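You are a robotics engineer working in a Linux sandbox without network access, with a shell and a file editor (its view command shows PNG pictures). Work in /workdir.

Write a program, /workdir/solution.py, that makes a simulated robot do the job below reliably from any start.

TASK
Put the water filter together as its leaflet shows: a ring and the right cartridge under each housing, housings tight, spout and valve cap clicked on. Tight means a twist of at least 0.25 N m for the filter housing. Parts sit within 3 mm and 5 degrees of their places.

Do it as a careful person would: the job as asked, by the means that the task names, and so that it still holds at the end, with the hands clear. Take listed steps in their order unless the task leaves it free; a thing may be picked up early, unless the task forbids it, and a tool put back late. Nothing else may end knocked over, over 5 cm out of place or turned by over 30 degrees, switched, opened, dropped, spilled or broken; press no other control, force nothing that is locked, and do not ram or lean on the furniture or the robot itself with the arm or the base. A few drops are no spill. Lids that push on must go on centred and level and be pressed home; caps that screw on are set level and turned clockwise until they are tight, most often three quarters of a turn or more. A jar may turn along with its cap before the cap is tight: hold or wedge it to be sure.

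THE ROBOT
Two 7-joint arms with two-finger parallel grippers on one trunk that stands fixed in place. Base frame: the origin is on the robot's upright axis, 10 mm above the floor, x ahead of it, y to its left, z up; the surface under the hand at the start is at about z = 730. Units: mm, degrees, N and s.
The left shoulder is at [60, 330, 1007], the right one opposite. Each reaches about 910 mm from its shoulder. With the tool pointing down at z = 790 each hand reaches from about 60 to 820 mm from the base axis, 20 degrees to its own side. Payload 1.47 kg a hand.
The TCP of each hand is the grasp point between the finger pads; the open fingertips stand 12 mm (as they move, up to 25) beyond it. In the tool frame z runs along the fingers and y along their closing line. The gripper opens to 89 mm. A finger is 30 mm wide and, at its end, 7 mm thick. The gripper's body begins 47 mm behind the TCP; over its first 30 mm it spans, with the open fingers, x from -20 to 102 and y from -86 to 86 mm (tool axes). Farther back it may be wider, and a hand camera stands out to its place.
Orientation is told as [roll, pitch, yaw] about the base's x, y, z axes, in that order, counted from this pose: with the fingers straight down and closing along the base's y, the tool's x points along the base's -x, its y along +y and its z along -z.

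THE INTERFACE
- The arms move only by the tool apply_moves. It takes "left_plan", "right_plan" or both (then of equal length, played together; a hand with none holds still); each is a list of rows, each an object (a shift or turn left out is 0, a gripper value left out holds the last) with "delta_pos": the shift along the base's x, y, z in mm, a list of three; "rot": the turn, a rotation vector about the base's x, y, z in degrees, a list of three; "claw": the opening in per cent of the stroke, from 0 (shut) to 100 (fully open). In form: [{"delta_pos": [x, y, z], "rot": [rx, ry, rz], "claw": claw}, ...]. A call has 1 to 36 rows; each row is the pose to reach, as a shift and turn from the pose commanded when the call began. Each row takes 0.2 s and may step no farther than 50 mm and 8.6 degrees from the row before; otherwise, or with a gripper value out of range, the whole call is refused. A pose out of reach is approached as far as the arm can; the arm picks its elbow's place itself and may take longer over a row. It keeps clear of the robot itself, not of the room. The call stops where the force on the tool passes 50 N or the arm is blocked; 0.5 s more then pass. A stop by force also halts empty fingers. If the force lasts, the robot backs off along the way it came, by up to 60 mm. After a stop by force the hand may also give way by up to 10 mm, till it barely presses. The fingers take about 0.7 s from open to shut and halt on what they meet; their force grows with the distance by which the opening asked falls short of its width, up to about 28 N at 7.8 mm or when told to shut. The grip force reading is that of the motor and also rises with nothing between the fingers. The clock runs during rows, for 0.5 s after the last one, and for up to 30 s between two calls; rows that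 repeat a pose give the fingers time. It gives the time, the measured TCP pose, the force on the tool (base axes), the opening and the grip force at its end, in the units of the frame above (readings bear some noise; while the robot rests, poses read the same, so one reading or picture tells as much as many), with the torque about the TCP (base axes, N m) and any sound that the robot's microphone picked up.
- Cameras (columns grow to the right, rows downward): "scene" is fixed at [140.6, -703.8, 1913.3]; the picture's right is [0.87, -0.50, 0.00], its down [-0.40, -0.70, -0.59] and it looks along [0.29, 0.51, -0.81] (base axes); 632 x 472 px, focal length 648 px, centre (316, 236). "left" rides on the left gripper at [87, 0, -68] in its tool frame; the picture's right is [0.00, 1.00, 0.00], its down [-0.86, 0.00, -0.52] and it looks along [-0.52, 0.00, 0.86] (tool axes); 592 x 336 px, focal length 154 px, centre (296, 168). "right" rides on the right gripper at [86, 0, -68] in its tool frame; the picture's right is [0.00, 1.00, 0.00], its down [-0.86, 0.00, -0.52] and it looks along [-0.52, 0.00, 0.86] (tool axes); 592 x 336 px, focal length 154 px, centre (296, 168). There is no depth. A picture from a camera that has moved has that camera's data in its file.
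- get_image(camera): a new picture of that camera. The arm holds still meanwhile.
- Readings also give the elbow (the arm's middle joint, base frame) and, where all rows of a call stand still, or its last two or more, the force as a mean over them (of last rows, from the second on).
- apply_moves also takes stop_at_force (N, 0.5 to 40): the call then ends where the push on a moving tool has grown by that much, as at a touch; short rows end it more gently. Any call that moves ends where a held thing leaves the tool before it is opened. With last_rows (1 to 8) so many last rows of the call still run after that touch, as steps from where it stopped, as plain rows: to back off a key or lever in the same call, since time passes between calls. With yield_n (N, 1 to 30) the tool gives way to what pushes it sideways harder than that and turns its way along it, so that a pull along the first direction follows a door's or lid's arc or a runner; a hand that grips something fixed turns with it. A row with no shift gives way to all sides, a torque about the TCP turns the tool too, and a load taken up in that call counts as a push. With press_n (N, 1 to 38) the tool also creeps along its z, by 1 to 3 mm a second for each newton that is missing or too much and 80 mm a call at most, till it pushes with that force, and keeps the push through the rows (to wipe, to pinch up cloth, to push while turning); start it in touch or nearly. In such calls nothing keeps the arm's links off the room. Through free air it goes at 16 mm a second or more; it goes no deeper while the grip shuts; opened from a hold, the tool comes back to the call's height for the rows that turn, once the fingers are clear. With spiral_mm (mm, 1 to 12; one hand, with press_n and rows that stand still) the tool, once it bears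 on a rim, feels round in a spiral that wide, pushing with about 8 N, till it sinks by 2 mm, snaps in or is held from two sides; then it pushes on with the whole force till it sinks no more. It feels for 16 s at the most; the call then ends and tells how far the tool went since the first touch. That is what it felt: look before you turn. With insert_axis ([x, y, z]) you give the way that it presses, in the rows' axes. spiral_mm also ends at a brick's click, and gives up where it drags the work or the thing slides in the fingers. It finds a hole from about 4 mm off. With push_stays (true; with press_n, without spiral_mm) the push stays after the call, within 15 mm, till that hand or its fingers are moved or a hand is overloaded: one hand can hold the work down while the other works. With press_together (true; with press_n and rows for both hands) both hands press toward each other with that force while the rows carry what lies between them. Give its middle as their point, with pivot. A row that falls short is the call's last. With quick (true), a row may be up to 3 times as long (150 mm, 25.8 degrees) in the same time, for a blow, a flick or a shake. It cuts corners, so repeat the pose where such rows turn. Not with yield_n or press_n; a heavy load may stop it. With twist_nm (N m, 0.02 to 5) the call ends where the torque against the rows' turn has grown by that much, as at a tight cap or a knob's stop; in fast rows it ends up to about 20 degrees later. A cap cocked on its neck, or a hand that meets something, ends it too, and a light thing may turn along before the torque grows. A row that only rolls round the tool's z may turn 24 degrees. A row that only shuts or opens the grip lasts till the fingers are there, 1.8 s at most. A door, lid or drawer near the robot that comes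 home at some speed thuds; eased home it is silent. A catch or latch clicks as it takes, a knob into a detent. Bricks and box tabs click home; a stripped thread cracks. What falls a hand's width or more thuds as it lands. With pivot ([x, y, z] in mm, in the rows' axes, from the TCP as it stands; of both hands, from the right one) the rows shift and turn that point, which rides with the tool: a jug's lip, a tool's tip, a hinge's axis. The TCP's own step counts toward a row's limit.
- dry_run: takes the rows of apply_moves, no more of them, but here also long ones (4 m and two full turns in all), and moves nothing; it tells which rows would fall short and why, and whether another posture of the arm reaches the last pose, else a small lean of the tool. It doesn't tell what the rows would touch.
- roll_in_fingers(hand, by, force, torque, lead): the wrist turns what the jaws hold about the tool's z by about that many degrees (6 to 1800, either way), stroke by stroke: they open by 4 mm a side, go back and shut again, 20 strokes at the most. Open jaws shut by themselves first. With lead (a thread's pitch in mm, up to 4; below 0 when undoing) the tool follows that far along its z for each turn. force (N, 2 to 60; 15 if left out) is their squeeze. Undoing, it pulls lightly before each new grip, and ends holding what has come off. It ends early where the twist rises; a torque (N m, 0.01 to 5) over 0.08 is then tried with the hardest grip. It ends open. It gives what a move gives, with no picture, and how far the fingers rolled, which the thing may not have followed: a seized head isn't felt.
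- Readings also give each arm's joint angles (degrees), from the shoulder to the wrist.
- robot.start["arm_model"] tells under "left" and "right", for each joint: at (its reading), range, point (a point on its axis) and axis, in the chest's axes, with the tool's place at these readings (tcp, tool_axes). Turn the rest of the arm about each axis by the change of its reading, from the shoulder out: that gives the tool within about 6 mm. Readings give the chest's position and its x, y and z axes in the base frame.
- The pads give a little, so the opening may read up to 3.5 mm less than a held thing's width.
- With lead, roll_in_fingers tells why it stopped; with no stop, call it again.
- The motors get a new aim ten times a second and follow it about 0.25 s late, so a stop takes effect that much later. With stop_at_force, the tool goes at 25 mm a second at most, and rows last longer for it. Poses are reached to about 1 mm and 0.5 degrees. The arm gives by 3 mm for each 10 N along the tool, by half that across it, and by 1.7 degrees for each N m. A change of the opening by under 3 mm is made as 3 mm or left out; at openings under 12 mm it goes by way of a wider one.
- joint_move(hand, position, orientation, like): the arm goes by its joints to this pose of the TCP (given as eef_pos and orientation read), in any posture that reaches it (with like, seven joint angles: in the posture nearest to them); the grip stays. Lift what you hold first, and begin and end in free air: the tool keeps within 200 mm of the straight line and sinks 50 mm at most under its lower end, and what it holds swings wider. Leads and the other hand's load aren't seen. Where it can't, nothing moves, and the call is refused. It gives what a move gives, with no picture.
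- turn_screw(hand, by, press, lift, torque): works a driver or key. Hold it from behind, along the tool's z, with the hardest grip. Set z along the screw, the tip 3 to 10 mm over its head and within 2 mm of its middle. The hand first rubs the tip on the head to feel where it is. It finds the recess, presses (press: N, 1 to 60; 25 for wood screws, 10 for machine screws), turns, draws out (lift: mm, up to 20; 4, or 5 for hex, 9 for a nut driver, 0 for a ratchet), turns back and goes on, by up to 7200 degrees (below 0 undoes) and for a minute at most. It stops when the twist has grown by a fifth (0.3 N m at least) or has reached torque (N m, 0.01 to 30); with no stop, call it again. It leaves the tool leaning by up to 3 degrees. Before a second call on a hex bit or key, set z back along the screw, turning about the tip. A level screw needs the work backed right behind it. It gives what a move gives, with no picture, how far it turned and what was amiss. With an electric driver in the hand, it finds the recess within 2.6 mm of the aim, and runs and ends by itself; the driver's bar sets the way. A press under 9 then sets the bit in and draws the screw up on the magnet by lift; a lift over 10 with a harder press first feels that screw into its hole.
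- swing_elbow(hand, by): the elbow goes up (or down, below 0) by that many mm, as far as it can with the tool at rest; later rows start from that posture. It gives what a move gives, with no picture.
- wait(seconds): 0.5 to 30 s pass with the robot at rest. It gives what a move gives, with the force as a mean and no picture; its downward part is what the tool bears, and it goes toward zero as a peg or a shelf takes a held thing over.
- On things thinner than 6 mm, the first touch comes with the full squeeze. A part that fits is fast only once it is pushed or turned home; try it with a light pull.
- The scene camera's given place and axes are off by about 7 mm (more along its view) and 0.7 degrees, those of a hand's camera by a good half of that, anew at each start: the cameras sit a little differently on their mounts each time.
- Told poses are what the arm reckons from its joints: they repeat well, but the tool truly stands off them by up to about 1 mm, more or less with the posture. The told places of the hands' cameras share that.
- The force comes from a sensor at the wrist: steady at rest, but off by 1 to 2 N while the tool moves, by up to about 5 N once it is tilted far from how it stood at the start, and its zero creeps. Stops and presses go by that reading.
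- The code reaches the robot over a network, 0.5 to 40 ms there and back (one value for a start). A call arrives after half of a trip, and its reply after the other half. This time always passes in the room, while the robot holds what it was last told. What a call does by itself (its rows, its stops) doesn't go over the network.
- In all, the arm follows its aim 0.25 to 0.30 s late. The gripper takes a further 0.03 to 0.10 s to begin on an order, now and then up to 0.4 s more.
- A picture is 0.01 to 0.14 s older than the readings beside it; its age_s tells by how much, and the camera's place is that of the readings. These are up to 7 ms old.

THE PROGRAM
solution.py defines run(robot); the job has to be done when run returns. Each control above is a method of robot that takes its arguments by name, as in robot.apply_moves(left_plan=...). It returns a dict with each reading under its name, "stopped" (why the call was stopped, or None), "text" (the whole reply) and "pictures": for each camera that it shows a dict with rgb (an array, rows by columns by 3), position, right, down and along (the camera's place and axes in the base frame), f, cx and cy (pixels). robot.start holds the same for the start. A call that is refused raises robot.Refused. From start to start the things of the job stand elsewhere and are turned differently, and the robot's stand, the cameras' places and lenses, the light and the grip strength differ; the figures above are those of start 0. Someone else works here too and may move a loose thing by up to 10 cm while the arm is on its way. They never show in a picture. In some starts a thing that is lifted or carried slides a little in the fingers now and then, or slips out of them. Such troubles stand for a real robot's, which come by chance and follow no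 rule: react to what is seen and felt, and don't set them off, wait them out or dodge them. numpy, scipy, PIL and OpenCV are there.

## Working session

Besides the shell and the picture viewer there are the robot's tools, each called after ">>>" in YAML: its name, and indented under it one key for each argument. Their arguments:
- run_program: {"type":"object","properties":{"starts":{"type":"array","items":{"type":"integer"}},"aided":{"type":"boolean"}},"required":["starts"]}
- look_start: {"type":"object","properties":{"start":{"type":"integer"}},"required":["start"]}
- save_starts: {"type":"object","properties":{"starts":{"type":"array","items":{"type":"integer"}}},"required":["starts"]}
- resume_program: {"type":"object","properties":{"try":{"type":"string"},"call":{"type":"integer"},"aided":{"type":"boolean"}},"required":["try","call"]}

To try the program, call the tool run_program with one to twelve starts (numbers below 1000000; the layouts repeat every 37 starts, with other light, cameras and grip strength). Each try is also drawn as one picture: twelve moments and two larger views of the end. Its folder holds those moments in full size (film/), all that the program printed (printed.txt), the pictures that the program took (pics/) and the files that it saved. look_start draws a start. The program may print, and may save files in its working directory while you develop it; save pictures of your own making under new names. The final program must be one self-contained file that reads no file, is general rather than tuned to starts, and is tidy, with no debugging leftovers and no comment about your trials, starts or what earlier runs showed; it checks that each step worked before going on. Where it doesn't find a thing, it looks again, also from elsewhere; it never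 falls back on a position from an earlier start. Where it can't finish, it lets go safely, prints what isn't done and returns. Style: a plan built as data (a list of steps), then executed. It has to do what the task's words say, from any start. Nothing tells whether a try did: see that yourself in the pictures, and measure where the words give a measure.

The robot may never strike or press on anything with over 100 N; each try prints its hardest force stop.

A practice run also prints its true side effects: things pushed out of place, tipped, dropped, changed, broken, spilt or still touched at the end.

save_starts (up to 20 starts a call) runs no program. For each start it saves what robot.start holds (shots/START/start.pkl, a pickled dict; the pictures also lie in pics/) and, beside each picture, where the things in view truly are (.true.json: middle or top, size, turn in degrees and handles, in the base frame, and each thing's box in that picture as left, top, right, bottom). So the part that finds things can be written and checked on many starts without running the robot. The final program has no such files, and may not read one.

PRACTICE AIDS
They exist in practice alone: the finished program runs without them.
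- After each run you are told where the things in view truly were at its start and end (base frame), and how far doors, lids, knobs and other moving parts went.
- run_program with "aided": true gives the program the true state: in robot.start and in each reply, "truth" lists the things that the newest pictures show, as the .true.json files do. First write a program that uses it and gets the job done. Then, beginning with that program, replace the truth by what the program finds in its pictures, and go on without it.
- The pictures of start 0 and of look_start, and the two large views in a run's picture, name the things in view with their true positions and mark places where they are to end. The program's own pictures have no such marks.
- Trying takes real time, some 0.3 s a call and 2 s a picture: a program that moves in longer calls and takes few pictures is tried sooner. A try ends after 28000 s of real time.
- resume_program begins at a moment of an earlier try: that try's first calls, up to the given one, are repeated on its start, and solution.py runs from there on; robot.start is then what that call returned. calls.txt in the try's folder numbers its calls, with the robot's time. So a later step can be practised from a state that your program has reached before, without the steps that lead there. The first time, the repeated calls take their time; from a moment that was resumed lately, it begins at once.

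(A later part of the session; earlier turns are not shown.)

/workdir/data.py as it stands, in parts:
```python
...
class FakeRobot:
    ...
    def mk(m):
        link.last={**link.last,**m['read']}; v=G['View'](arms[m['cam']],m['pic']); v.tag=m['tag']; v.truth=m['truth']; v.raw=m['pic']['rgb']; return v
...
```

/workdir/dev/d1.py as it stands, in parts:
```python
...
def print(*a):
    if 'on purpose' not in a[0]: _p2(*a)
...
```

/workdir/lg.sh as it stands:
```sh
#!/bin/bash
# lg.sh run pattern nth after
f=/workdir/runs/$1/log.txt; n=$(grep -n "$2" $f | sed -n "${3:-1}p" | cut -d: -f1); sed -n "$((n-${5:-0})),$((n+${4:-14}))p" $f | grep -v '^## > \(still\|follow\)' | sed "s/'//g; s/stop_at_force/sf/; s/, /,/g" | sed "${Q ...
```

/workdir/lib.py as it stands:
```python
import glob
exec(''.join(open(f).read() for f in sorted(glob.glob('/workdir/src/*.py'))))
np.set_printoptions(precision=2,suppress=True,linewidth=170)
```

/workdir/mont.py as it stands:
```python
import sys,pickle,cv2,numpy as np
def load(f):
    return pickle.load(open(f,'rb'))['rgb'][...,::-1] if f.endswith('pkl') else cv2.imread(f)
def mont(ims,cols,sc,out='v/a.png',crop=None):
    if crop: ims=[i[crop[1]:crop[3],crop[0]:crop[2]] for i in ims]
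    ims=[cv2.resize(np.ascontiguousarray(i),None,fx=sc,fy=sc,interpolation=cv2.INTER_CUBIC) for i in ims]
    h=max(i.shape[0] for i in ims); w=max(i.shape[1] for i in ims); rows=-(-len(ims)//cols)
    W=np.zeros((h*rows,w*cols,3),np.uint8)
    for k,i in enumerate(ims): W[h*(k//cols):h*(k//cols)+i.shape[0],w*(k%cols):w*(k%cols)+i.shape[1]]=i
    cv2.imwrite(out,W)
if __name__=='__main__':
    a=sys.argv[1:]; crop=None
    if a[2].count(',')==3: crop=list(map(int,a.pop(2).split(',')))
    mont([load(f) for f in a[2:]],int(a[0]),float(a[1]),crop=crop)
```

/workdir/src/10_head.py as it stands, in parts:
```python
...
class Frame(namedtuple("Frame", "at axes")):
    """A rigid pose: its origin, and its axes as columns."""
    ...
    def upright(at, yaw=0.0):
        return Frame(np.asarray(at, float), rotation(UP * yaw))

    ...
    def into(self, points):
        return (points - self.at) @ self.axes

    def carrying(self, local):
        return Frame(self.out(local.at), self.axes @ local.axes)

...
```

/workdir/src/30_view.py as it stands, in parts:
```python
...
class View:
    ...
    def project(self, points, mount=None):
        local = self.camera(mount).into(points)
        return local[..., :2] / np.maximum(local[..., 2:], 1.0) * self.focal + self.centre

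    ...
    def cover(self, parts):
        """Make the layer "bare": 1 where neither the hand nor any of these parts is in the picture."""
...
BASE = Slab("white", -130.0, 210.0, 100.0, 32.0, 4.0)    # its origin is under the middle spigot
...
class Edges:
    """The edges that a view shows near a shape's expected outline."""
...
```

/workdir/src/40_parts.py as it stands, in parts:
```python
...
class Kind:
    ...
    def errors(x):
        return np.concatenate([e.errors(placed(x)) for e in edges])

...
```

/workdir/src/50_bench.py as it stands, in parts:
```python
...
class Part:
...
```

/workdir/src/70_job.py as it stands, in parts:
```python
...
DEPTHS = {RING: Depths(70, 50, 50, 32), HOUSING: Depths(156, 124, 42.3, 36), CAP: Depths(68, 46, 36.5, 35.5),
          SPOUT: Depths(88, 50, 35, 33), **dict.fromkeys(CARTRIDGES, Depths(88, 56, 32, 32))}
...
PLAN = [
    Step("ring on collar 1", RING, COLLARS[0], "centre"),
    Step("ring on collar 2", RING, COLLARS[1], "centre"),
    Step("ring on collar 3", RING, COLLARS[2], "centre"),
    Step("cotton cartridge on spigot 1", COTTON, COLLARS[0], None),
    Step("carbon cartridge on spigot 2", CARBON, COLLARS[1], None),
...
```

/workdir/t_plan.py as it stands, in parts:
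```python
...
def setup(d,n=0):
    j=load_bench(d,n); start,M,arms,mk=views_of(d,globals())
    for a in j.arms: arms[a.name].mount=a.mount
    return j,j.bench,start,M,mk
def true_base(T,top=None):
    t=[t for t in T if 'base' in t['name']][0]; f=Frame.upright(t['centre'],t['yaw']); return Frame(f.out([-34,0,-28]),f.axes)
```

View /workdir/runs/022_start65/film.png

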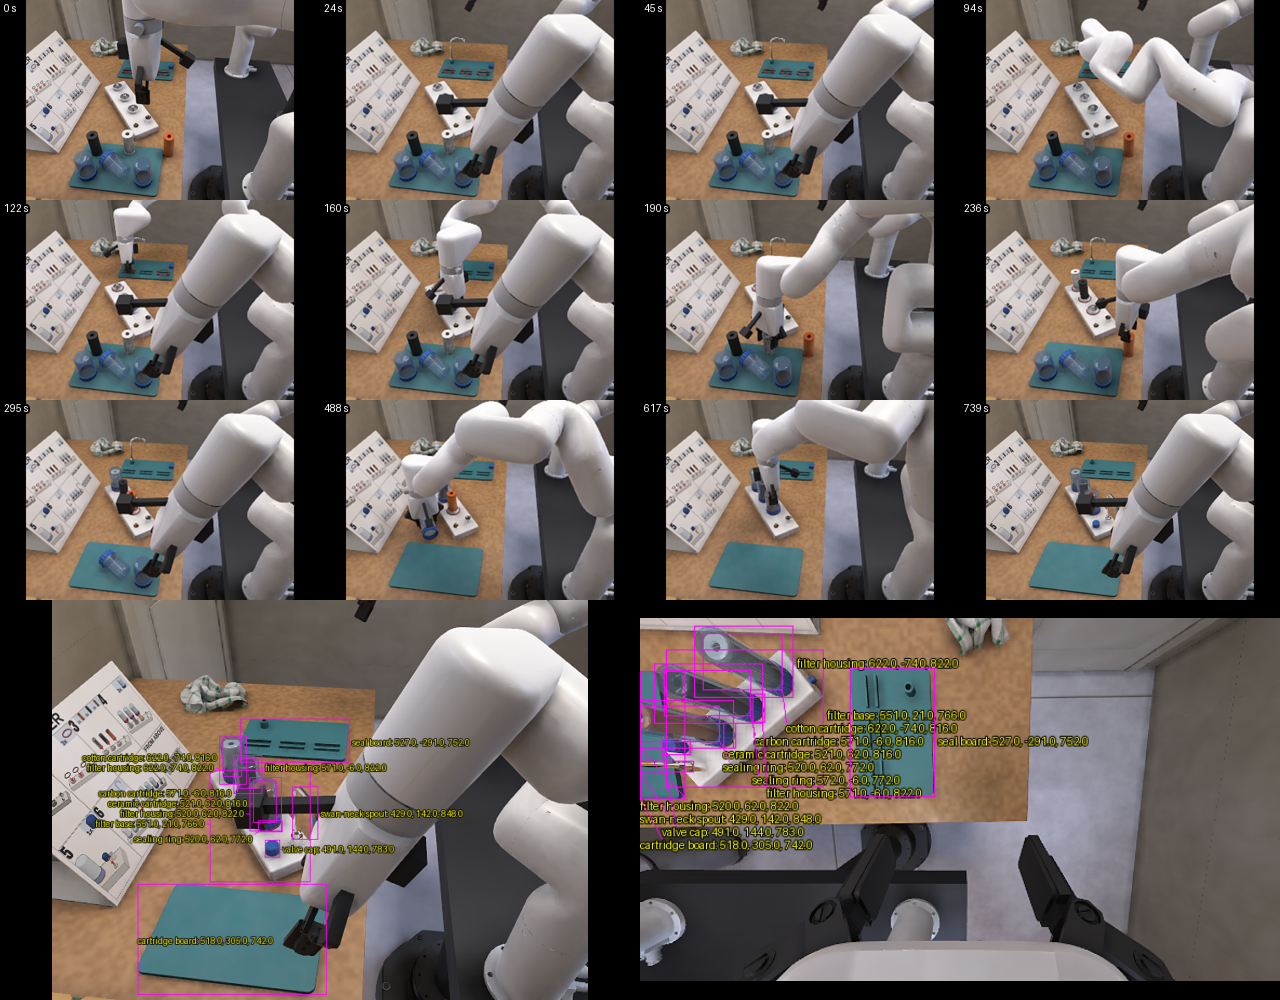

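>>> run_program:
  starts: [48,37,41,46,54,61,64,66,69,72]
  aided: true

```text
start 48: the program ran to its end; ended at 812 s after 332 calls; force stops 0; side effects: none; picture: runs/023_start48/film.png
truly, at the start (base frame, mm): filter base middle [591.0, 98.0, 767.0], turned 134.0 degrees; cotton cartridge middle [606.0, 334.0, 793.0], turned 53.0 degrees; carbon cartridge middle [680.0, 363.0, 793.0], turned -82.0 degrees; ceramic cartridge middle [502.0, 338.0, 793.0], turned -82.0 degrees; sealing ring middle [558.0, -210.0, 757.0], turned -77.0 degrees; sealing ring middle [645.0, -189.0, 757.0], turned -77.0 degrees; sealing ring middle [733.0, -168.0, 757.0], turned -77.0 degrees; filter housing middle [460.0, 424.0, 774.0], turned -167.0 degrees; filter housing middle [579.0, 435.0, 795.0], turned -82.0 degrees; filter housing middle [668.0, 447.0, 795.0], turned -82.0 degrees; swan-neck spout middle [716.0, -260.0, 825.0], turned -167.0 degrees; valve cap middle [531.0, -307.0, 757.0], turned -94.0 degrees; cartridge board middle [585.0, 395.0, 743.0], turned -82.0 degrees; thumb nut middle [637.0, 658.0, 755.0], turned -81.0 degrees; seal board middle [654.0, -228.0, 753.0], turned -77.0 degrees; peg middle [619.0, 710.0, 780.0], turned -81.0 degrees
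truly, at the end (base frame, mm): filter base middle [590.0, 99.0, 767.0], turned 133.0 degrees; cotton cartridge middle [672.0, 12.0, 817.0], turned -22.0 degrees; carbon cartridge middle [613.0, 74.0, 817.0], turned -83.0 degrees; ceramic cartridge middle [555.0, 136.0, 817.0], turned -97.0 degrees; sealing ring middle [614.0, 74.0, 773.0], turned -179.0 degrees; sealing ring middle [672.0, 13.0, 773.0], turned -95.0 degrees; sealing ring middle [554.0, 137.0, 773.0], turned -47.0 degrees; filter housing middle [555.0, 136.0, 823.0], turned 84.0 degrees; filter housing middle [613.0, 74.0, 823.0], turned -136.0 degrees; filter housing middle [671.0, 12.0, 823.0], turned -118.0 degrees; swan-neck spout middle [454.0, 204.0, 849.0], turned 135.0 degrees; valve cap middle [517.0, 214.0, 784.0], turned 36.0 degrees; cartridge board middle [585.0, 395.0, 743.0], turned -82.0 degrees; thumb nut middle [637.0, 658.0, 755.0], turned -81.0 degrees; peg middle [619.0, 710.0, 780.0], turned -81.0 degrees
ring on collar 2: the right arm was stopped on its way
housing 1 screwed tight: the housing has moved

start 37: the program ran to its end; ended at 881 s after 373 calls; force stops 0; side effects: none; picture: runs/023_start37/film.png
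truly, at the start (base frame, mm): filter base middle [576.0, -68.0, 768.0], turned 127.0 degrees; cotton cartridge middle [577.0, 177.0, 794.0], turned -26.0 degrees; carbon cartridge middle [675.0, 202.0, 794.0], turned -84.0 degrees; ceramic cartridge middle [406.0, 158.0, 786.0], turned 123.0 degrees; sealing ring middle [559.0, -335.0, 758.0], turned -86.0 degrees; sealing ring middle [649.0, -329.0, 758.0], turned -86.0 degrees; sealing ring middle [739.0, -323.0, 758.0], turned -86.0 degrees; filter housing middle [422.0, 258.0, 772.0], turned -174.0 degrees; filter housing middle [596.0, 273.0, 776.0], turned 91.0 degrees; filter housing middle [681.0, 279.0, 776.0], turned -157.0 degrees; swan-neck spout middle [707.0, -411.0, 826.0], turned -176.0 degrees; valve cap middle [474.0, -385.0, 750.0], turned -154.0 degrees; cartridge board middle [581.0, 238.0, 744.0], turned -84.0 degrees
truly, at the end (base frame, mm): filter base middle [575.0, -68.0, 768.0], turned 126.0 degrees; cotton cartridge middle [646.0, -164.0, 818.0], turned -56.0 degrees; carbon cartridge middle [595.0, -95.0, 818.0], turned -115.0 degrees; ceramic cartridge middle [545.0, -27.0, 818.0], turned 122.0 degrees; sealing ring middle [595.0, -95.0, 774.0], turned -56.0 degrees; sealing ring middle [646.0, -164.0, 774.0], turned -72.0 degrees; filter housing middle [545.0, -27.0, 824.0], turned 23.0 degrees; filter housing middle [595.0, -95.0, 824.0], turned 40.0 degrees; filter housing middle [646.0, -164.0, 824.0], turned 48.0 degrees; swan-neck spout middle [453.0, 53.0, 851.0], turned 126.0 degrees; valve cap middle [516.0, 55.0, 785.0], turned 176.0 degrees; peg middle [639.0, 558.0, 781.0], turned -85.0 degrees; thumb nut middle [654.0, 505.0, 756.0], turned -85.0 degrees; seal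 board middle [652.0, -369.0, 754.0], turned -86.0 degrees; cartridge board middle [581.0, 238.0, 744.0], turned -84.0 degrees; peg middle [702.0, 564.0, 781.0], turned -85.0 degrees
valve cap clicked on: the valve cap has moved

start 41: the program ran to its end; ended at 899 s after 388 calls; force stops 0; side effects: none; picture: runs/023_start41/film.png
truly, at the start (base frame, mm): filter base middle [599.0, 171.0, 766.0], turned -136.0 degrees; cotton cartridge middle [554.0, 384.0, 792.0], turned 83.0 degrees; carbon cartridge middle [668.0, 383.0, 792.0], turned -139.0 degrees; ceramic cartridge middle [483.0, 335.0, 792.0], turned -113.0 degrees; sealing ring middle [600.0, -173.0, 756.0], turned -78.0 degrees; sealing ring middle [688.0, -154.0, 756.0], turned -78.0 degrees; sealing ring middle [776.0, -135.0, 756.0], turned -78.0 degrees; filter housing middle [450.0, 437.0, 772.0], turned 149.0 degrees; filter housing middle [577.0, 457.0, 794.0], turned -80.0 degrees; filter housing middle [666.0, 473.0, 794.0], turned -80.0 degrees; swan-neck spout middle [758.0, -226.0, 823.0], turned -168.0 degrees; valve cap middle [576.0, -273.0, 755.0], turned -168.0 degrees; seal board middle [697.0, -193.0, 752.0], turned -78.0 degrees; cartridge board middle [584.0, 418.0, 742.0], turned -80.0 degrees
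truly, at the end (base frame, mm): filter base middle [597.0, 172.0, 766.0], turned -136.0 degrees; cotton cartridge middle [682.0, 255.0, 816.0], turned 130.0 degrees; carbon cartridge middle [622.0, 196.0, 816.0], turned 162.0 degrees; ceramic cartridge middle [561.0, 137.0, 816.0], turned -126.0 degrees; sealing ring middle [682.0, 255.0, 772.0], turned 60.0 degrees; sealing ring middle [621.0, 196.0, 772.0], turned 56.0 degrees; sealing ring middle [560.0, 137.0, 772.0], turned -53.0 degrees; filter housing middle [560.0, 137.0, 822.0], turned 52.0 degrees; filter housing middle [682.0, 255.0, 822.0], turned -101.0 degrees; filter housing middle [621.0, 196.0, 822.0], turned -101.0 degrees; swan-neck spout middle [492.0, 35.0, 848.0], turned -137.0 degrees; valve cap middle [483.0, 97.0, 782.0], turned -32.0 degrees; cartridge board middle [584.0, 418.0, 742.0], turned -80.0 degrees
ring on collar 3: the right arm was stopped on its way
cotton cartridge on spigot 1: the cotton cartridge has moved
cotton cartridge on spigot 1: the cotton cartridge has swung in the fingers
housing 3 screwed tight: the housing has moved
housing 3 screwed tight: the housing has moved
housing 3 screwed tight: the housing has moved
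housing 3 screwed tight: the housing has moved

start 46: the program ran to its end; ended at 777 s after 325 calls; force stops 0; side effects: none; picture: runs/023_start46/film.png
truly, at the start (base frame, mm): filter base middle [580.0, -193.0, 776.0], turned -5.0 degrees; cotton cartridge middle [604.0, 124.0, 802.0], turned 75.0 degrees; carbon cartridge middle [689.0, 100.0, 802.0], turned -92.0 degrees; ceramic cartridge middle [509.0, 108.0, 802.0], turned -92.0 degrees; sealing ring middle [489.0, -397.0, 766.0], turned -92.0 degrees; sealing ring middle [579.0, -400.0, 766.0], turned -92.0 degrees; sealing ring middle [669.0, -404.0, 766.0], turned -92.0 degrees; filter housing middle [447.0, 179.0, 781.0], turned -179.0 degrees; filter housing middle [603.0, 189.0, 804.0], turned -92.0 degrees; filter housing middle [693.0, 185.0, 804.0], turned -92.0 degrees; swan-neck spout middle [628.0, -488.0, 834.0], turned 178.0 degrees; valve cap middle [455.0, -597.0, 758.0], turned 13.0 degrees; cartridge board middle [601.0, 149.0, 752.0], turned -92.0 degrees; seal board middle [577.0, -440.0, 762.0], turned -92.0 degrees
truly, at the end (base frame, mm): filter base middle [578.0, -192.0, 776.0], turned -5.0 degrees; cotton cartridge middle [459.0, -181.0, 826.0], turned -16.0 degrees; carbon cartridge middle [544.0, -188.0, 826.0], turned -168.0 degrees; ceramic cartridge middle [629.0, -197.0, 826.0], turned -123.0 degrees; sealing ring middle [630.0, -196.0, 782.0], turned -73.0 degrees; sealing ring middle [544.0, -188.0, 782.0], turned -63.0 degrees; filter housing middle [629.0, -196.0, 832.0], turned 115.0 degrees; filter housing middle [459.0, -181.0, 832.0], turned -130.0 degrees; filter housing middle [544.0, -189.0, 832.0], turned -177.0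 degrees; swan-neck spout middle [749.0, -184.0, 859.0], turned -9.0 degrees; valve cap middle [709.0, -230.0, 793.0], turned -15.0 degrees; seal board middle [575.0, -439.0, 762.0], turned -92.0 degrees; peg middle [719.0, 455.0, 789.0], turned -92.0 degrees; thumb nut middle [726.0, 400.0, 764.0], turned -92.0 degrees
ring on collar 3: the sealing ring has slipped out
housing 3 screwed tight: the housing is not tight yet
housing 3 screwed tight: the right arm fell short

start 54: the program ran to its end; ended at 782 s after 369 calls; force stops 1, the hardest at 50 N; side effects: none; picture: runs/023_start54/film.png
truly, at the start (base frame, mm): filter base middle [562.0, 127.0, 769.0], turned -26.0 degrees; cotton cartridge middle [549.0, 327.0, 795.0], turned -45.0 degrees; carbon cartridge middle [649.0, 359.0, 795.0], turned -79.0 degrees; ceramic cartridge middle [440.0, 337.0, 795.0], turned -107.0 degrees; sealing ring middle [579.0, -195.0, 759.0], turned -85.0 degrees; sealing ring middle [668.0, -188.0, 759.0], turned -85.0 degrees; sealing ring middle [758.0, -180.0, 759.0], turned -85.0 degrees; filter housing middle [456.0, 409.0, 797.0], turned -79.0 degrees; filter housing middle [543.0, 412.0, 776.0], turned 175.0 degrees; filter housing middle [633.0, 442.0, 797.0], turned -79.0 degrees; swan-neck spout middle [728.0, -268.0, 826.0], turned -175.0 degrees; valve cap middle [568.0, -312.0, 758.0], turned -73.0 degrees; cartridge board middle [552.0, 386.0, 745.0], turned -79.0 degrees
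truly, at the end (base frame, mm): filter base middle [560.0, 130.0, 769.0], turned -27.0 degrees; cotton cartridge middle [454.0, 184.0, 819.0], turned -64.0 degrees; carbon cartridge middle [530.0, 145.0, 819.0], turned -65.0 degrees; ceramic cartridge middle [605.0, 107.0, 819.0], turned -173.0 degrees; sealing ring middle [454.0, 185.0, 775.0], turned -59.0 degrees; sealing ring middle [530.0, 146.0, 775.0], turned -61.0 degrees; sealing ring middle [605.0, 107.0, 775.0], turned -79.0 degrees; filter housing middle [454.0, 185.0, 825.0], turned -116.0 degrees; filter housing middle [605.0, 107.0, 825.0], turned -110.0 degrees; filter housing middle [530.0, 146.0, 825.0], turned -115.0 degrees; swan-neck spout middle [723.0, 75.0, 851.0], turned -28.0 degrees; valve cap middle [667.0, 46.0, 785.0], turned -164.0 degrees; cartridge board middle [552.0, 387.0, 745.0], turned -79.0 degrees; thumb nut middle [618.0, 659.0, 756.0], turned -79.0 degrees; peg middle [598.0, 711.0, 782.0], turned -79.0 degrees
housing 2 screwed tight: the housing has moved

start 61: the program ran to its end; ended at 819 s after 396 calls; force stops 0; side effects: none; picture: runs/023_start61/film.png
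truly, at the start (base frame, mm): filter base middle [519.0, 16.0, 773.0], turned -163.0 degrees; cotton cartridge middle [508.0, 277.0, 799.0], turned 18.0 degrees; carbon cartridge middle [592.0, 312.0, 799.0], turned -47.0 degrees; ceramic cartridge middle [351.0, 258.0, 799.0], turned -87.0 degrees; sealing ring middle [474.0, -241.0, 763.0], turned -87.0 degrees; sealing ring middle [564.0, -237.0, 763.0], turned -87.0 degrees; sealing ring middle [654.0, -233.0, 763.0], turned -87.0 degrees; filter housing middle [382.0, 345.0, 801.0], turned -80.0 degrees; filter housing middle [490.0, 350.0, 781.0], turned 65.0 degrees; filter housing middle [559.0, 375.0, 801.0], turned -80.0 degrees; swan-neck spout middle [620.0, -320.0, 831.0], turned -177.0 degrees; valve cap middle [457.0, -309.0, 763.0], turned 138.0 degrees; cartridge board middle [477.0, 320.0, 749.0], turned -80.0 degrees; thumb nut middle [548.0, 592.0, 761.0], turned -80.0 degrees; seal board middle [566.0, -277.0, 759.0], turned -87.0 degrees; slotted hanger middle [675.0, 531.0, 769.0], turned 10.0 degrees
truly, at the end (base frame, mm): filter base middle [518.0, 18.0, 773.0], turned -164.0 degrees; cotton cartridge middle [632.0, 52.0, 823.0], turned 33.0 degrees; carbon cartridge middle [550.0, 28.0, 823.0], turned -48.0 degrees; ceramic cartridge middle [469.0, 4.0, 823.0], turned -72.0 degrees; sealing ring middle [470.0, 3.0, 779.0], turned -121.0 degrees; sealing ring middle [632.0, 51.0, 779.0], turned -90.0 degrees; sealing ring middle [551.0, 28.0, 779.0], turned -74.0 degrees; filter housing middle [632.0, 51.0, 829.0], turned -114.0 degrees; filter housing middle [469.0, 3.0, 829.0], turned -10.0 degrees; filter housing middle [550.0, 27.0, 829.0], turned -118.0 degrees; swan-neck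 spout middle [362.0, -55.0, 855.0], turned -164.0 degrees; valve cap middle [382.0, 5.0, 790.0], turned 169.0 degrees; cartridge board middle [477.0, 320.0, 749.0], turned -80.0 degrees; peg middle [529.0, 643.0, 786.0], turned -80.0 degrees; thumb nut middle [548.0, 592.0, 761.0], turned -80.0 degrees; seal board middle [566.0, -276.0, 759.0], turned -87.0 degrees
valve cap clicked on: the valve cap does not go onto its seat

start 64: the program ran to its end; ended at 804 s after 340 calls; force stops 0; side effects: none; picture: runs/023_start64/film.png
truly, at the start (base frame, mm): filter base middle [603.0, -230.0, 773.0], turned -90.0 degrees; cotton cartridge middle [632.0, 11.0, 799.0], turned -100.0 degrees; carbon cartridge middle [735.0, 9.0, 799.0], turned 93.0 degrees; ceramic cartridge middle [506.0, 36.0, 799.0], turned -28.0 degrees; sealing ring middle [474.0, -496.0, 763.0], turned -102.0 degrees; sealing ring middle [562.0, -514.0, 763.0], turned -102.0 degrees; sealing ring middle [651.0, -532.0, 763.0], turned -102.0 degrees; filter housing middle [527.0, 116.0, 779.0], turned -133.0 degrees; filter housing middle [620.0, 100.0, 780.0], turned 2.0 degrees; filter housing middle [736.0, 78.0, 801.0], turned -100.0 degrees; swan-neck spout middle [597.0, -608.0, 830.0], turned 168.0 degrees; valve cap middle [368.0, -604.0, 754.0], turned -150.0 degrees; cartridge board middle [640.0, 55.0, 749.0], turned -100.0 degrees; thumb nut middle [799.0, 286.0, 760.0], turned -100.0 degrees; peg middle [799.0, 341.0, 786.0], turned -100.0 degrees; slotted hanger middle [898.0, 186.0, 769.0], turned -10.0 degrees
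truly, at the end (base frame, mm): filter base middle [602.0, -231.0, 773.0], turned -90.0 degrees; cotton cartridge middle [602.0, -112.0, 823.0], turned -116.0 degrees; carbon cartridge middle [602.0, -197.0, 823.0], turned -43.0 degrees; ceramic cartridge middle [601.0, -282.0, 823.0], turned -42.0 degrees; sealing ring middle [602.0, -281.0, 779.0], turned -24.0 degrees; sealing ring middle [603.0, -198.0, 779.0], turned -68.0 degrees; filter housing middle [602.0, -197.0, 829.0], turned 70.0 degrees; filter housing middle [602.0, -282.0, 829.0], turned -112.0 degrees; filter housing middle [603.0, -112.0, 829.0], turned -140.0 degrees; swan-neck spout middle [626.0, -401.0, 855.0], turned -92.0 degrees; valve cap middle [575.0, -365.0, 789.0], turned -119.0 degrees; seal board middle [549.0, -552.0, 759.0], turned -100.0 degrees
ring on collar 3: the sealing ring has moved
housing 3 screwed tight: the housing has moved

start 66: the program ran to its end; ended at 660 s after 284 calls; force stops 0; side effects: none; picture: runs/023_start66/film.png
truly, at the start (base frame, mm): filter base middle [540.0, 3.0, 769.0], turned -53.0 degrees; cotton cartridge middle [542.0, 235.0, 795.0], turned -21.0 degrees; carbon cartridge middle [634.0, 262.0, 795.0], turned -85.0 degrees; ceramic cartridge middle [375.0, 237.0, 787.0], turned -128.0 degrees; sealing ring middle [506.0, -253.0, 759.0], turned -93.0 degrees; sealing ring middle [596.0, -257.0, 759.0], turned -93.0 degrees; sealing ring middle [686.0, -262.0, 759.0], turned -93.0 degrees; filter housing middle [403.0, 328.0, 777.0], turned -81.0 degrees; filter housing middle [537.0, 338.0, 797.0], turned -85.0 degrees; filter housing middle [627.0, 346.0, 797.0], turned -85.0 degrees; swan-neck spout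 middle [644.0, -345.0, 827.0], turned 177.0 degrees; valve cap middle [443.0, -373.0, 756.0], turned -42.0 degrees; cartridge board middle [541.0, 299.0, 745.0], turned -85.0 degrees; seal board middle [594.0, -297.0, 755.0], turned -93.0 degrees
truly, at the end (base frame, mm): filter base middle [537.0, 8.0, 769.0], turned -55.0 degrees; cotton cartridge middle [469.0, 106.0, 819.0], turned -34.0 degrees; carbon cartridge middle [518.0, 36.0, 819.0], turned -72.0 degrees; ceramic cartridge middle [566.0, -34.0, 819.0], turned -104.0 degrees; sealing ring middle [470.0, 105.0, 775.0], turned -78.0 degrees; sealing ring middle [518.0, 37.0, 775.0], turned -60.0 degrees; filter housing middle [566.0, -34.0, 825.0], turned 49.0 degrees; filter housing middle [469.0, 106.0, 825.0], turned -129.0 degrees; filter housing middle [518.0, 36.0, 825.0], turned -128.0 degrees; swan-neck spout middle [656.0, -116.0, 851.0], turned -53.0 degrees; valve cap middle [592.0, -117.0, 786.0], turned -74.0 degrees; cartridge board middle [541.0, 299.0, 745.0], turned -85.0 degrees; seal board middle [594.0, -297.0, 755.0], turned -93.0 degrees; peg middle [617.0, 617.0, 782.0], turned -85.0 degrees; thumb nut middle [632.0, 564.0, 757.0], turned -85.0 degrees; peg middle [680.0, 622.0, 782.0], turned -85.0 degrees
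valve cap clicked on: the valve cap lies another way than it seemed

start 69: the program ran to its end; ended at 746 s after 312 calls; force stops 0; side effects: none; picture: runs/023_start69/film.png
truly, at the start (base frame, mm): filter base middle [571.0, 108.0, 763.0], turned -78.0 degrees; cotton cartridge middle [514.0, 370.0, 789.0], turned 10.0 degrees; carbon cartridge middle [588.0, 383.0, 789.0], turned 95.0 degrees; ceramic cartridge middle [442.0, 348.0, 789.0], turned -80.0 degrees; sealing ring middle [545.0, -159.0, 753.0], turned -82.0 degrees; sealing ring middle [634.0, -147.0, 753.0], turned -82.0 degrees; sealing ring middle [723.0, -135.0, 753.0], turned -82.0 degrees; filter housing middle [403.0, 426.0, 771.0], turned -64.0 degrees; filter housing middle [516.0, 448.0, 791.0], turned -80.0 degrees; filter housing middle [605.0, 464.0, 791.0], turned -80.0 degrees; swan-neck spout middle [697.0, -224.0, 821.0], turned -172.0 degrees; valve cap middle [486.0, -225.0, 745.0], turned -90.0 degrees; seal board middle [639.0, -187.0, 749.0], turned -82.0 degrees; cartridge board middle [523.0, 408.0, 739.0], turned -80.0 degrees; thumb nut middle [591.0, 681.0, 751.0], turned -80.0 degrees; peg middle [572.0, 732.0, 776.0], turned -80.0 degrees
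truly, at the end (base frame, mm): filter base middle [571.0, 108.0, 763.0], turned -78.0 degrees; cotton cartridge middle [546.0, 224.0, 813.0], turned -51.0 degrees; carbon cartridge middle [564.0, 141.0, 813.0], turned 140.0 degrees; ceramic cartridge middle [581.0, 58.0, 813.0], turned -66.0 degrees; sealing ring middle [546.0, 224.0, 769.0], turned -53.0 degrees; sealing ring middle [564.0, 141.0, 769.0], turned 47.0 degrees; sealing ring middle [582.0, 59.0, 769.0], turned -83.0 degrees; filter housing middle [581.0, 58.0, 819.0], turned -100.0 degrees; filter housing middle [545.0, 224.0, 819.0], turned -115.0 degrees; filter housing middle [563.0, 141.0, 819.0], turned -134.0 degrees; swan-neck spout middle [630.0, -53.0, 845.0], turned -80.0 degrees; valve cap middle [573.0, -28.0, 780.0], turned -150.0 degrees; cartridge board middle [523.0, 408.0, 739.0], turned -80.0 degrees; thumb nut middle [591.0, 681.0, 751.0], turned -80.0 degrees; peg middle [572.0, 732.0, 776.0], turned -80.0 degrees
housing 3 screwed tight: the left arm was stopped on its way

start 72: the program ran to its end; ended at 800 s after 335 calls; force stops 0; side effects: none; picture: runs/023_start72/film.png
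truly, at the start (base frame, mm): filter base middle [603.0, -91.0, 761.0], turned 46.0 degrees; cotton cartridge middle [644.0, 139.0, 787.0], turned -89.0 degrees; carbon cartridge middle [751.0, 132.0, 787.0], turned 33.0 degrees; ceramic cartridge middle [466.0, 127.0, 779.0], turned -56.0 degrees; sealing ring middle [577.0, -385.0, 751.0], turned -99.0 degrees; sealing ring middle [666.0, -399.0, 751.0], turned -99.0 degrees; sealing ring middle [755.0, -413.0, 751.0], turned -99.0 degrees; filter housing middle [493.0, 223.0, 766.0], turned 179.0 degrees; filter housing middle [643.0, 224.0, 789.0], turned -89.0 degrees; filter housing middle [733.0, 225.0, 789.0], turned -89.0 degrees; swan-neck spout middle [704.0, -491.0, 819.0], turned 171.0 degrees; valve cap middle [548.0, -490.0, 750.0], turned -40.0 degrees; cartridge board middle [644.0, 184.0, 737.0], turned -89.0 degrees
truly, at the end (base frame, mm): filter base middle [601.0, -90.0, 761.0], turned 45.0 degrees; cotton cartridge middle [517.0, -174.0, 811.0], turned -45.0 degrees; carbon cartridge middle [577.0, -113.0, 811.0], turned 2.0 degrees; ceramic cartridge middle [637.0, -54.0, 811.0], turned -12.0 degrees; sealing ring middle [637.0, -54.0, 767.0], turned -87.0 degrees; filter housing middle [637.0, -54.0, 817.0], turned 112.0 degrees; filter housing middle [517.0, -174.0, 817.0], turned -125.0 degrees; filter housing middle [577.0, -114.0, 817.0], turned -114.0 degrees; swan-neck spout middle [703.0, 48.0, 843.0], turned 45.0 degrees; valve cap middle [714.0, -14.0, 778.0], turned 47.0 degrees; seal board middle [659.0, -438.0, 747.0], turned -99.0 degrees
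```

```bash
cd /workdir && for r in 48 41 69; do echo "== $r"; Q='s/zz//' W=260 ./lg.sh 023_start$r 'stopped on its way' 1 0 3; done; echo == 54; grep -n -B1 -A1 "passed\|50 N" runs/023_start54/log.txt | head -4 | cut -c1-300; echo == 46;  Q='s/zz//' W=420 ./lg.sh 023_start46 'not tight yet' 1 7 3
```

```text
== 48
## < pick (([ -0.2,-23.6, 25.7]),([ -0. , -0.1,-57.3]))
## > insert 
68 t141 r 12  -> [608.6,-25.9,848.7] [0.1,-0.1,-154.2] F[-0.1,0.0,-0.3] Tz0.0 g0.0/20.3 q[0,44,40,83,-30,64,20] [heard: thud,STOP 8 (right hand): the held thing left the tool; the commanded pose is now the measured one]
## PRINT ring on collar 2: the right arm was stopped on its way
== 41
## < pick (([-13.6,-25.8, 25. ]),([ 26.9, -0. ,-50.6]))
## > insert 
84 t167 r 25  -> [727.0,-101.1,849.4] [0.0,28.0,145.2] F[-0.2,0.1,0.2] Tz0.04 g0.0/21.0 q[-117,-62,121,78,33,48,45] [STOP 5 (right hand): the held thing left the tool; the commanded pose is now the measured one]
## PRINT ring on collar 3: the right arm was stopped on its way
== 69
## < pick (([-62.8,  0. , 40. ]),([ 50.6,  0. ,-26.8]))
## > set_down 
191 t476 l 31  -> [414.7,395.5,867.9] [-0.1,-27.6,118.6] F[0.8,1.7,0.5] Tz0.09 g0.0/16.8 q[-105,4,109,136,-31,64,-39] [STOP 4 (left hand): the held thing left the tool; the commanded pose is now the measured one]
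## PRINT housing 3 screwed tight: the left arm was stopped on its way
== 54
300-## < insert foot 43.0
301:181 t393 apply l 1  -> [527.6, 143.9, 859.1] [0.6, 0.4, 165.0] F[0.5, 0.7, 0.6] Tz-0.01 g55.4/1.4 q[3, 14, 20, 119, -6, 47, 11] ['stops so far: 1, the hardest at 50 N', 'stopped in row 1 (left hand): the force on the tool passed its limit at 50 N (the readings are from after the stop); the comma
302:182 t394 apply l 6  -> [527.2, 143.2, 913.5] [0.1, 0.4, 164.9] F[0.2, -0.1, 0.2] Tz0.0 g54.4/0.1 q[3, 10, 20, 115, -4, 56, 10] ['stops so far: 1, the hardest at 50 N']
303-## > screw 
== 46
237 t566 r 11 {sf: 5.0} -> [629.2,-197.9,871.7] [-0.3,0.3,-164.9] F[-0.9,0.4,0.2] Tz0.0 g66.3/0.0 q[8,27,6,97,-3,56,0] 
238 t626 roll_ r 0 {by: 1080,force: 40,torque: 0.42,lead: 3} -> [629.2,-196.5,868.2] [0.1,-0.2,-13.3] F[-0.6,0.6,0.1] Tz0.0 g66.3/0.1 q[67,63,-81,92,63,81,172] [fingers rolled: 569.0,strokes: 8]
239 t628 r 6  -> [628.9,-196.8,927.0] [0.1,-0.2,-13.3] F[-0.5,0.4,0.2] Tz0.0 g66.3/0.0 q[66,58,-84,88,58,86,174] 
## PRINT housing 3 screwed tight: the housing is not tight yet
## > recover 
240 t629 r 6  -> [629.1,-197.2,967.4] [0.1,-0.2,-13.3] F[-0.6,0.6,0.1] Tz-0.02 g66.3/0.0 q[65,56,-86,84,55,90,176] 
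## > screw 
241 t631 r 25  -> [628.8,-196.3,966.8] [-0.2,-0.1,-20.0] F[-0.8,0.5,0.2] Tz-0.01 g66.3/0.1 q[60,83,-114,82,86,115,175] [right hand out of reach,approached as far as the arm can: row 3 (row 3: joint 7 at its end (1 is at the shoulder); short by 0.0 mm and 7.0 degrees)]
242 t631 r 22  -> [628.8,-196.6,966.9] [-0.1,-0.1,-20.1] F[-0.7,0.5,0.2] Tz-0.01 g66.3/0.0 q[60,83,-114,82,86,115,175] [right hand out of reach,approached as far as the arm can: row 1 (row 1: joint 7 at its end (1 is at the shoulder); short by 2.0 mm and 7.0 degrees)]
## PRINT housing 3 screwed tight: the right arm fell short
## > recover 
```

```bash
cd /workdir && grep -h -o "passed its limit at [0-9]* N" runs/01[0-9]*/log.txt runs/02*/log.txt | sort | uniq -c; grep -n "passed its limit" runs/01[0-9]*/log.txt runs/02*/log.txt | cut -c1-130; W=200 ./lg.sh 023_start54 '^181 t393' 1 0 9; echo == 61;  W=170 ./lg.sh 023_start61 '> pick valve' 1 19 0
```

```text
      3 passed its limit at 50 N
      1 passed its limit at 53 N
      1 passed its limit at 57 N
      1 passed its limit at 65 N
      1 passed its limit at 70 N
runs/014_start11/log.txt:295:177 t448 apply r 34  -> [446.5, 364.0, 1042.0] [-0.9, 42.1, -147.7] F[-0.2, 1.1, 0.1] Tz-0.19 g66.8/0
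runs/014_start11/log.txt:300:179 t456 apply r 11  -> [434.6, 383.7, 1081.4] [-1.6, 45.1, -142.5] F[-0.3, 2.6, -1.8] Tz-0.27 g66.8/
runs/014_start11/log.txt:305:181 t466 apply r 12  -> [435.0, 391.5, 1014.8] [-9.0, 42.4, -151.1] F[-1.0, 3.0, -0.2] Tz-0.28 g66.8/
runs/014_start11/log.txt:310:183 t474 apply r 10  -> [434.9, 401.7, 1023.7] [-5.8, 44.1, -147.2] F[-0.8, 1.1, -1.2] Tz-0.17 g69.2/
runs/014_start11/log.txt:315:185 t484 apply r 10  -> [446.0, 400.1, 940.3] [-5.1, 40.0, -151.5] F[7.9, 5.5, -10.9] Tz-0.79 g64.8/0
runs/019_start0/log.txt:220:162 t342 apply r 9 {'press_n': 4} -> [637.3, -261.5, 762.8] [0.0, -0.1, -119.8] F[-0.4, -0.2, 2.1] Tz0
runs/023_start54/log.txt:301:181 t393 apply l 1  -> [527.6, 143.9, 859.1] [0.6, 0.4, 165.0] F[0.5, 0.7, 0.6] Tz-0.01 g55.4/1.4 q[3
## < sight_load (([-0.4,-0. ,73.4]),([  0. ,  0. ,-57.3]),,ERR [ 0.4 -0.8 -0.4] tilt 0.1/0)
## < follow_base (([557.3,129.4,768.1]),-26.0,share 0.97,[([562.0,128.0,769.0],-26.0)])
178 t387 l 6 {sf: 4.0} -> [526.3,144.3,946.2] [-0.1,-0.1,165.0] F[0.2,-0.2,-0.4] Tz0.0 g53.3/28.1 
179 t388 l 1 {sf: 4.0} -> [527.4,144.2,943.0] [-0.1,-0.1,165.0] F[0.2,-0.3,-0.3] Tz0.0 g53.3/27.2 
## > sink 
180 t392 l 19 {sf: 4.0} -> [528.2,144.0,856.5] [0.3,0.2,165.0] F[1.8,-0.5,-0.7] Tz0.01 g53.3/28.0 ["STOP 19 (left hand): force
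## < sink (np.True_,foot 43.0)
## < insert foot 43.0
181 t393 l 1  -> [527.6,143.9,859.1] [0.6,0.4,165.0] F[0.5,0.7,0.6] Tz-0.01 g55.4/1.4 [stops so far: 1,the hardest at 50 N,STOP 1 (left hand): the force on the tool passed its limit at 50 N (the readi
== 61
## > pick valve cap [ 456.5 -311.1  762. ] ease 13.7 right lean 0/0 roll -3/-1 goal [379.5   2.6 781. ]
229 t597 l 30  -> [369.8,439.6,1036.5] [0.4,24.7,-179.8] F[0.1,0.1,0.6] Tz-0.03 g88.7/0.0 
230 t598 joint l 0  -> [370.0,439.8,1037.2] [-0.1,25.0,180.0] F[0.5,0.5,0.6] Tz-0.05 g88.7/0.1 
231 t601 r 14  -> [457.3,-310.9,816.2] [-0.1,0.1,-179.9] F[0.2,0.0,1.0] Tz0.0 g40.3/0.1 
232 pic right #48
## < still_there (True,1.00,ERR [-0.2 -0.7 -1. ] tilt 0.0/0)
233 t603 r 2  -> [455.8,-309.8,802.3] [-0.1,0.1,-179.9] F[0.2,-0.1,0.9] Tz0.0 g40.3/0.1 
234 t605 r 6 {sf: 4.0} -> [457.0,-309.3,780.4] [0.4,-0.1,179.7] F[-0.1,0.0,0.5] Tz0.01 g40.3/0.0 
235 t606 r 1  -> [457.1,-309.1,780.5] [0.4,-0.1,179.7] F[0.2,0.0,0.7] Tz0.01 g25.9/27.6 
236 t608 r 7 {sf: 7.0} -> [457.0,-309.8,808.7] [-0.3,-0.2,179.7] F[0.4,-0.1,0.5] Tz0.0 g25.9/27.7 
## < pick (([-0.3, 0. ,28. ]),([ -0.1,  0. ,-57.3]))
## > insert 
237 t612 r 15  -> [379.5,3.1,840.2] [0.1,0.0,-134.9] F[0.2,-0.2,0.6] Tz0.0 g25.9/27.8 
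## > sight_load None
238 pic right #49
## < sight_load (([-0.3,-0. ,28. ]),([ -0.1,  0. ,-57.3]),,ERR [-0.7 -0.1 -0.3] tilt 0.1/0)
## < follow_base (([514. , 15.3,772.5]),-163.6,share 0.56,[([518.0,18.0,773.0],-164.0)])
239 t613 r 4 {sf: 4.0} -> [377.5,1.8,827.4] [0.0,0.0,-134.9] F[0.0,-0.2,0.4] Tz0.0 g25.9/28.1 
```

```bash
cd /workdir && cat > t_fb.py <<'EOF'
import sys,re,glob,numpy as np
for f in sorted(sum([glob.glob(f'runs/{a}*/log.txt') for a in sys.argv[1:]],[])):
    out=[];pic=None
    for l in open(f):
        if ' pic ' in l: pic=l.split('#')[1].strip()
        if '< follow_base' in l:
            v=[float(x) for x in re.findall(r'-?\d+\.\d*',l)]
            if len(v)<9: continue
            a=np.radians(v[8]); d=np.array(v[:2])-v[5:7]; e=(d@[np.cos(a),np.sin(a)],d@[-np.sin(a),np.cos(a)])
            out.append('%.0f/%.0f'%e+('(#%s)'%pic if np.hypot(*e)>2.5 else ''))
    print(f.split('/')[1][9:],' '.join(out).replace('-0','0'))
EOF
python t_fb.py 023
```

```text
37 0/0 0/-1 0/0 0/-1 0/-1 0/-1 0/0 1/-1 1/-1 1/0 0/1 1/0 0/1 0/-1 0/-1 1/0 1/-1
41 3/1(#15) 1/0 2/1 1/0 1/1 1/0 2/-1 2/-1 2/0 1/0 0/0 2/0 1/0 1/0 0/0 0/1 0/0 0/1 0/1
46 -1/-1 -1/0 0/0 0/0 0/-1 -1/-1 -1/-1 0/-1 0/-1 -1/1 0/0 1/0 0/-1 0/0 0/-1 0/-1 0/0 -1/1 0/0
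48 -1/1 1/0 0/0 1/0 0/0 -1/-1 0/0 0/0 0/-1 2/0 0/1 0/0 1/1 0/0 0/0 0/1 0/0
54 -2/-1 0/-1 0/-1 0/0 0/0 -1/0 -2/0 -5/0(#29) 0/0 -2/0 -3/-1(#34) -5/-1(#39) -3/-1(#40) -3/-2(#46) -3/-2(#47) 0/0 -1/2 -1/-1 -1/-1 -2/0
61 -2/1(#15) 1/0 0/1 1/1 4/1(#23) 4/1(#25) 0/1 1/1 1/-1 1/-1 1/0 2/-1 1/-1 0/-1 0/-1 2/0 2/0 5/1(#49) 7/1(#50) 1/1 2/1(#63)
64 1/0 0/0 1/0 0/0 0/0 0/0 1/0 1/0 0/0 0/0 1/0 0/1 -1/0 -1/1 -1/0 -1/1 -1/0 0/0
66 -1/-1 -1/0 -1/0 -2/0 -1/0 -1/0 -1/1 -3/1(#29) -1/1 -1/1 -1/1 -2/1 -3/1(#37) -1/0 -1/1 -2/0 -1/1
69 -2/0 1/0 1/0 1/0 2/0 0/1 1/0 1/0 1/-1 1/-1 1/0 1/-1 1/-1 1/-2 1/-1 0/-1 1/0
72 -1/-1 -1/-1 -2/-1 -1/-1 -2/0 -1/-1 -1/-1 -1/2 -1/2(#31) 0/1 -1/-2 -1/0 -1/-1 -1/1 -1/-1 -2/-1 -2/0 -2/0
```

```bash
cd /workdir && export OMP_NUM_THREADS=1 && cat data.py draw.py | head -50; cat > t_b2.py <<'EOF'
import sys; args=sys.argv[1:]; sys.argv=sys.argv[:1]
from t_plan import *
import mont
def state(b,T):
    "put the bench's parts where the truth has them (seated ones only)"
    tb=true_base(T); b.base=Frame(np.array([*tb.at[:2],b.top]),tb.axes); b.parts=[]
    for t in T:
        if t['name'] in KIND:
            k=KIND[t['name']]; loc=tb.into(np.array(t['centre']))
            for st in PLAN:
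                if st.kind is k and np.hypot(*(loc[:2]-st.place))<3 and abs(loc[2]-k.height/2-DEPTHS[k].home)<8:
                    b.parts.append(Part(k,b.base.carrying(Frame.upright((*st.place,DEPTHS[k].home))),[])); b.parts[-1].seated=True
if __name__=='__main__':
  ims=[]
  for a in args:
    d,n=a.split('#'); n=int(n); j,b,start,M,mk=setup(d); v=mk(n); state(b,M[n]['truth']); v.cover(b.parts)
    im=cv2.resize(np.clip(v.rgb,0,255).astype(np.uint8)[...,::-1],None,fx=1.3,fy=1.3)
    e=Edges(v,BASE,b.base,7); px=v.project(b.base.out(e.points)); er=e.errors(b.base)
    for p,q in zip(px,px-er[:,None]*e.across): cv2.circle(im,tuple((q*1.3).round().astype(int).tolist()),1,(0,255,0),-1); cv2.circle(im,tuple((p*1.3).round().astype(int).tolist()),0,(0,0,255),-1)
    ims.append(im)
  mont.mont(ims,2,1)
EOF
python t_b2.py 023_start54#29 023_start54#39 023_start61#23 023_start61#49
```

```text
import pickle,cv2,glob,numpy as np
def load_run(d):
    start,meta=pickle.load(open(f'runs/{d}/meta.pkl','rb'))
    fs=sorted(f for f in glob.glob(f'runs/{d}/pics/*.png') if '/000_' not in f)
    fs.sort(key=lambda f:int(f.split('/')[-1].split('_')[0]))
    fs=fs[len(fs)-len(meta):]
    for m,f in zip(meta,fs):
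        assert m['cam'] in f
        m['pic']['rgb']=cv2.imread(f)[...,::-1].copy(); m['file']=f
    if not meta[-1]['read']:
        import re; last={}; by={m['n']:m for m in meta}
        for l in open(f'runs/{d}/log.txt'):
            q=re.search(r' ([lr]) \d+ .*-> (\[.*?\]) (\[.*?\]) F.* g([\d.]+)/',l)
            if q: h={'l':'left','r':'right'}[q[1]]; last.update({h+'_eef_pos':eval(q[2]),h+'_orientation':eval(q[3]),h+'_finger_gap':float(q[4])})
            if int(l.split()[0]) in by: by[int(l.split()[0])]['read']=dict(last)
    return start,meta
class FakeRobot:
    def __init__(s,start): s.start=start
def views_of(d,G,tags=None):
    start,M=load_run(d); link=G['Link'](FakeRobot(start)); arms={n:G['Arm'](link,n) for n in('left','right')}
    def mk(m):
        link.last={**link.last,**m['read']}; v=G['View'](arms[m['cam']],m['pic']); v.tag=m['tag']; v.truth=m['truth']; v.raw=m['pic']['rgb']; return v
    return start,M,arms,mk
import cv2,numpy as np
def overlay(v,items,centre=None,half=50,sc=5):
    im=cv2.resize(np.clip(v.rgb,0,255).astype(np.uint8)[...,::-1],None,fx=sc,fy=sc,interpolation=cv2.INTER_CUBIC)
    for shapes,f in items:
        for sh in shapes:
            p,n,c=(a[0] for a in sh.outline(f.into(v.camera().at)[None]))
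            for q in v.project(f.out(p[c])): cv2.circle(im,tuple(int(x) for x in np.clip((q+.5)*sc,-1e4,1e4)),1,(0,255,255),-1)
    if centre is None: return im
    u,w=((v.project(centre)+.5)*sc).astype(int); h=half*sc
    im=cv2.copyMakeBorder(im,h,h,h,h,0); u=np.clip(u,0,im.shape[1]-2*h); w=np.clip(w,0,im.shape[0]-2*h)
    return im[w:w+2*h,u:u+2*h]Traceback (most recent call last):
  File "/workdir/t_b2.py", line 16, in <module>
    d,n=a.split('#'); n=int(n); j,b,start,M,mk=setup(d); v=mk(n); state(b,M[n]['truth']); v.cover(b.parts)
                                                           ~~^^^
  File "/workdir/data.py", line 22, in mk
    link.last={**link.last,**m['read']}; v=G['View'](arms[m['cam']],m['pic']); v.tag=m['tag']; v.truth=m['truth']; v.raw=m['pic']['rgb']; return v
                             ~^^^^^^^^
TypeError: 'int' object is not subscriptable
```

View /workdir/v/a.png

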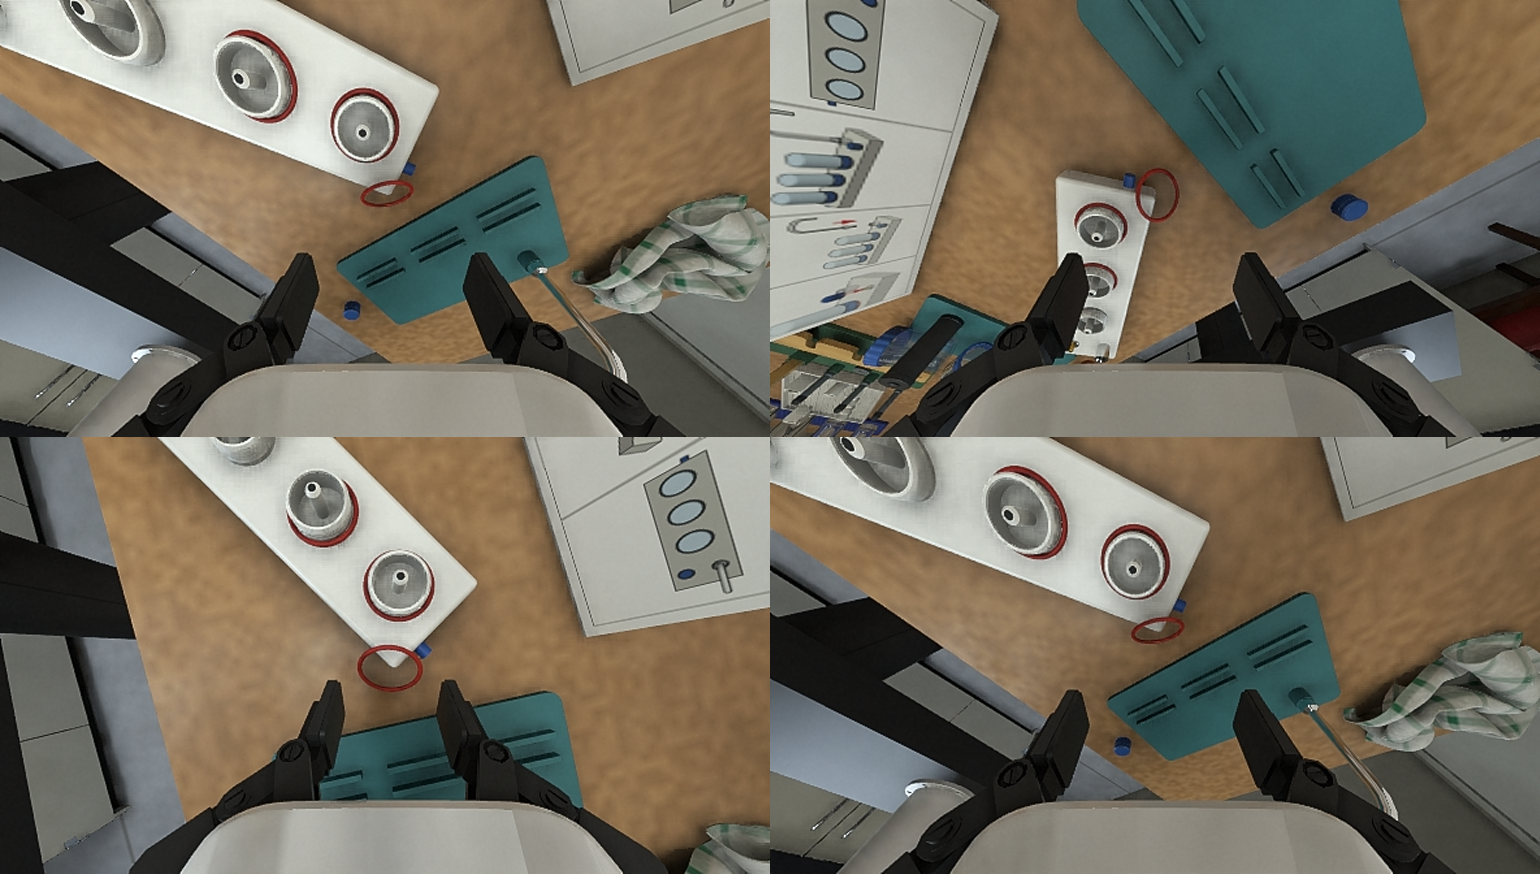

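```bash
cd /workdir && export OMP_NUM_THREADS=1 && sed -i 's/v=mk(n)/v=mk(M[n])/' t_b2.py && python t_b2.py 023_start54#29 023_start54#39 023_start61#23 023_start61#49 && echo ok
```

```text
ok
```

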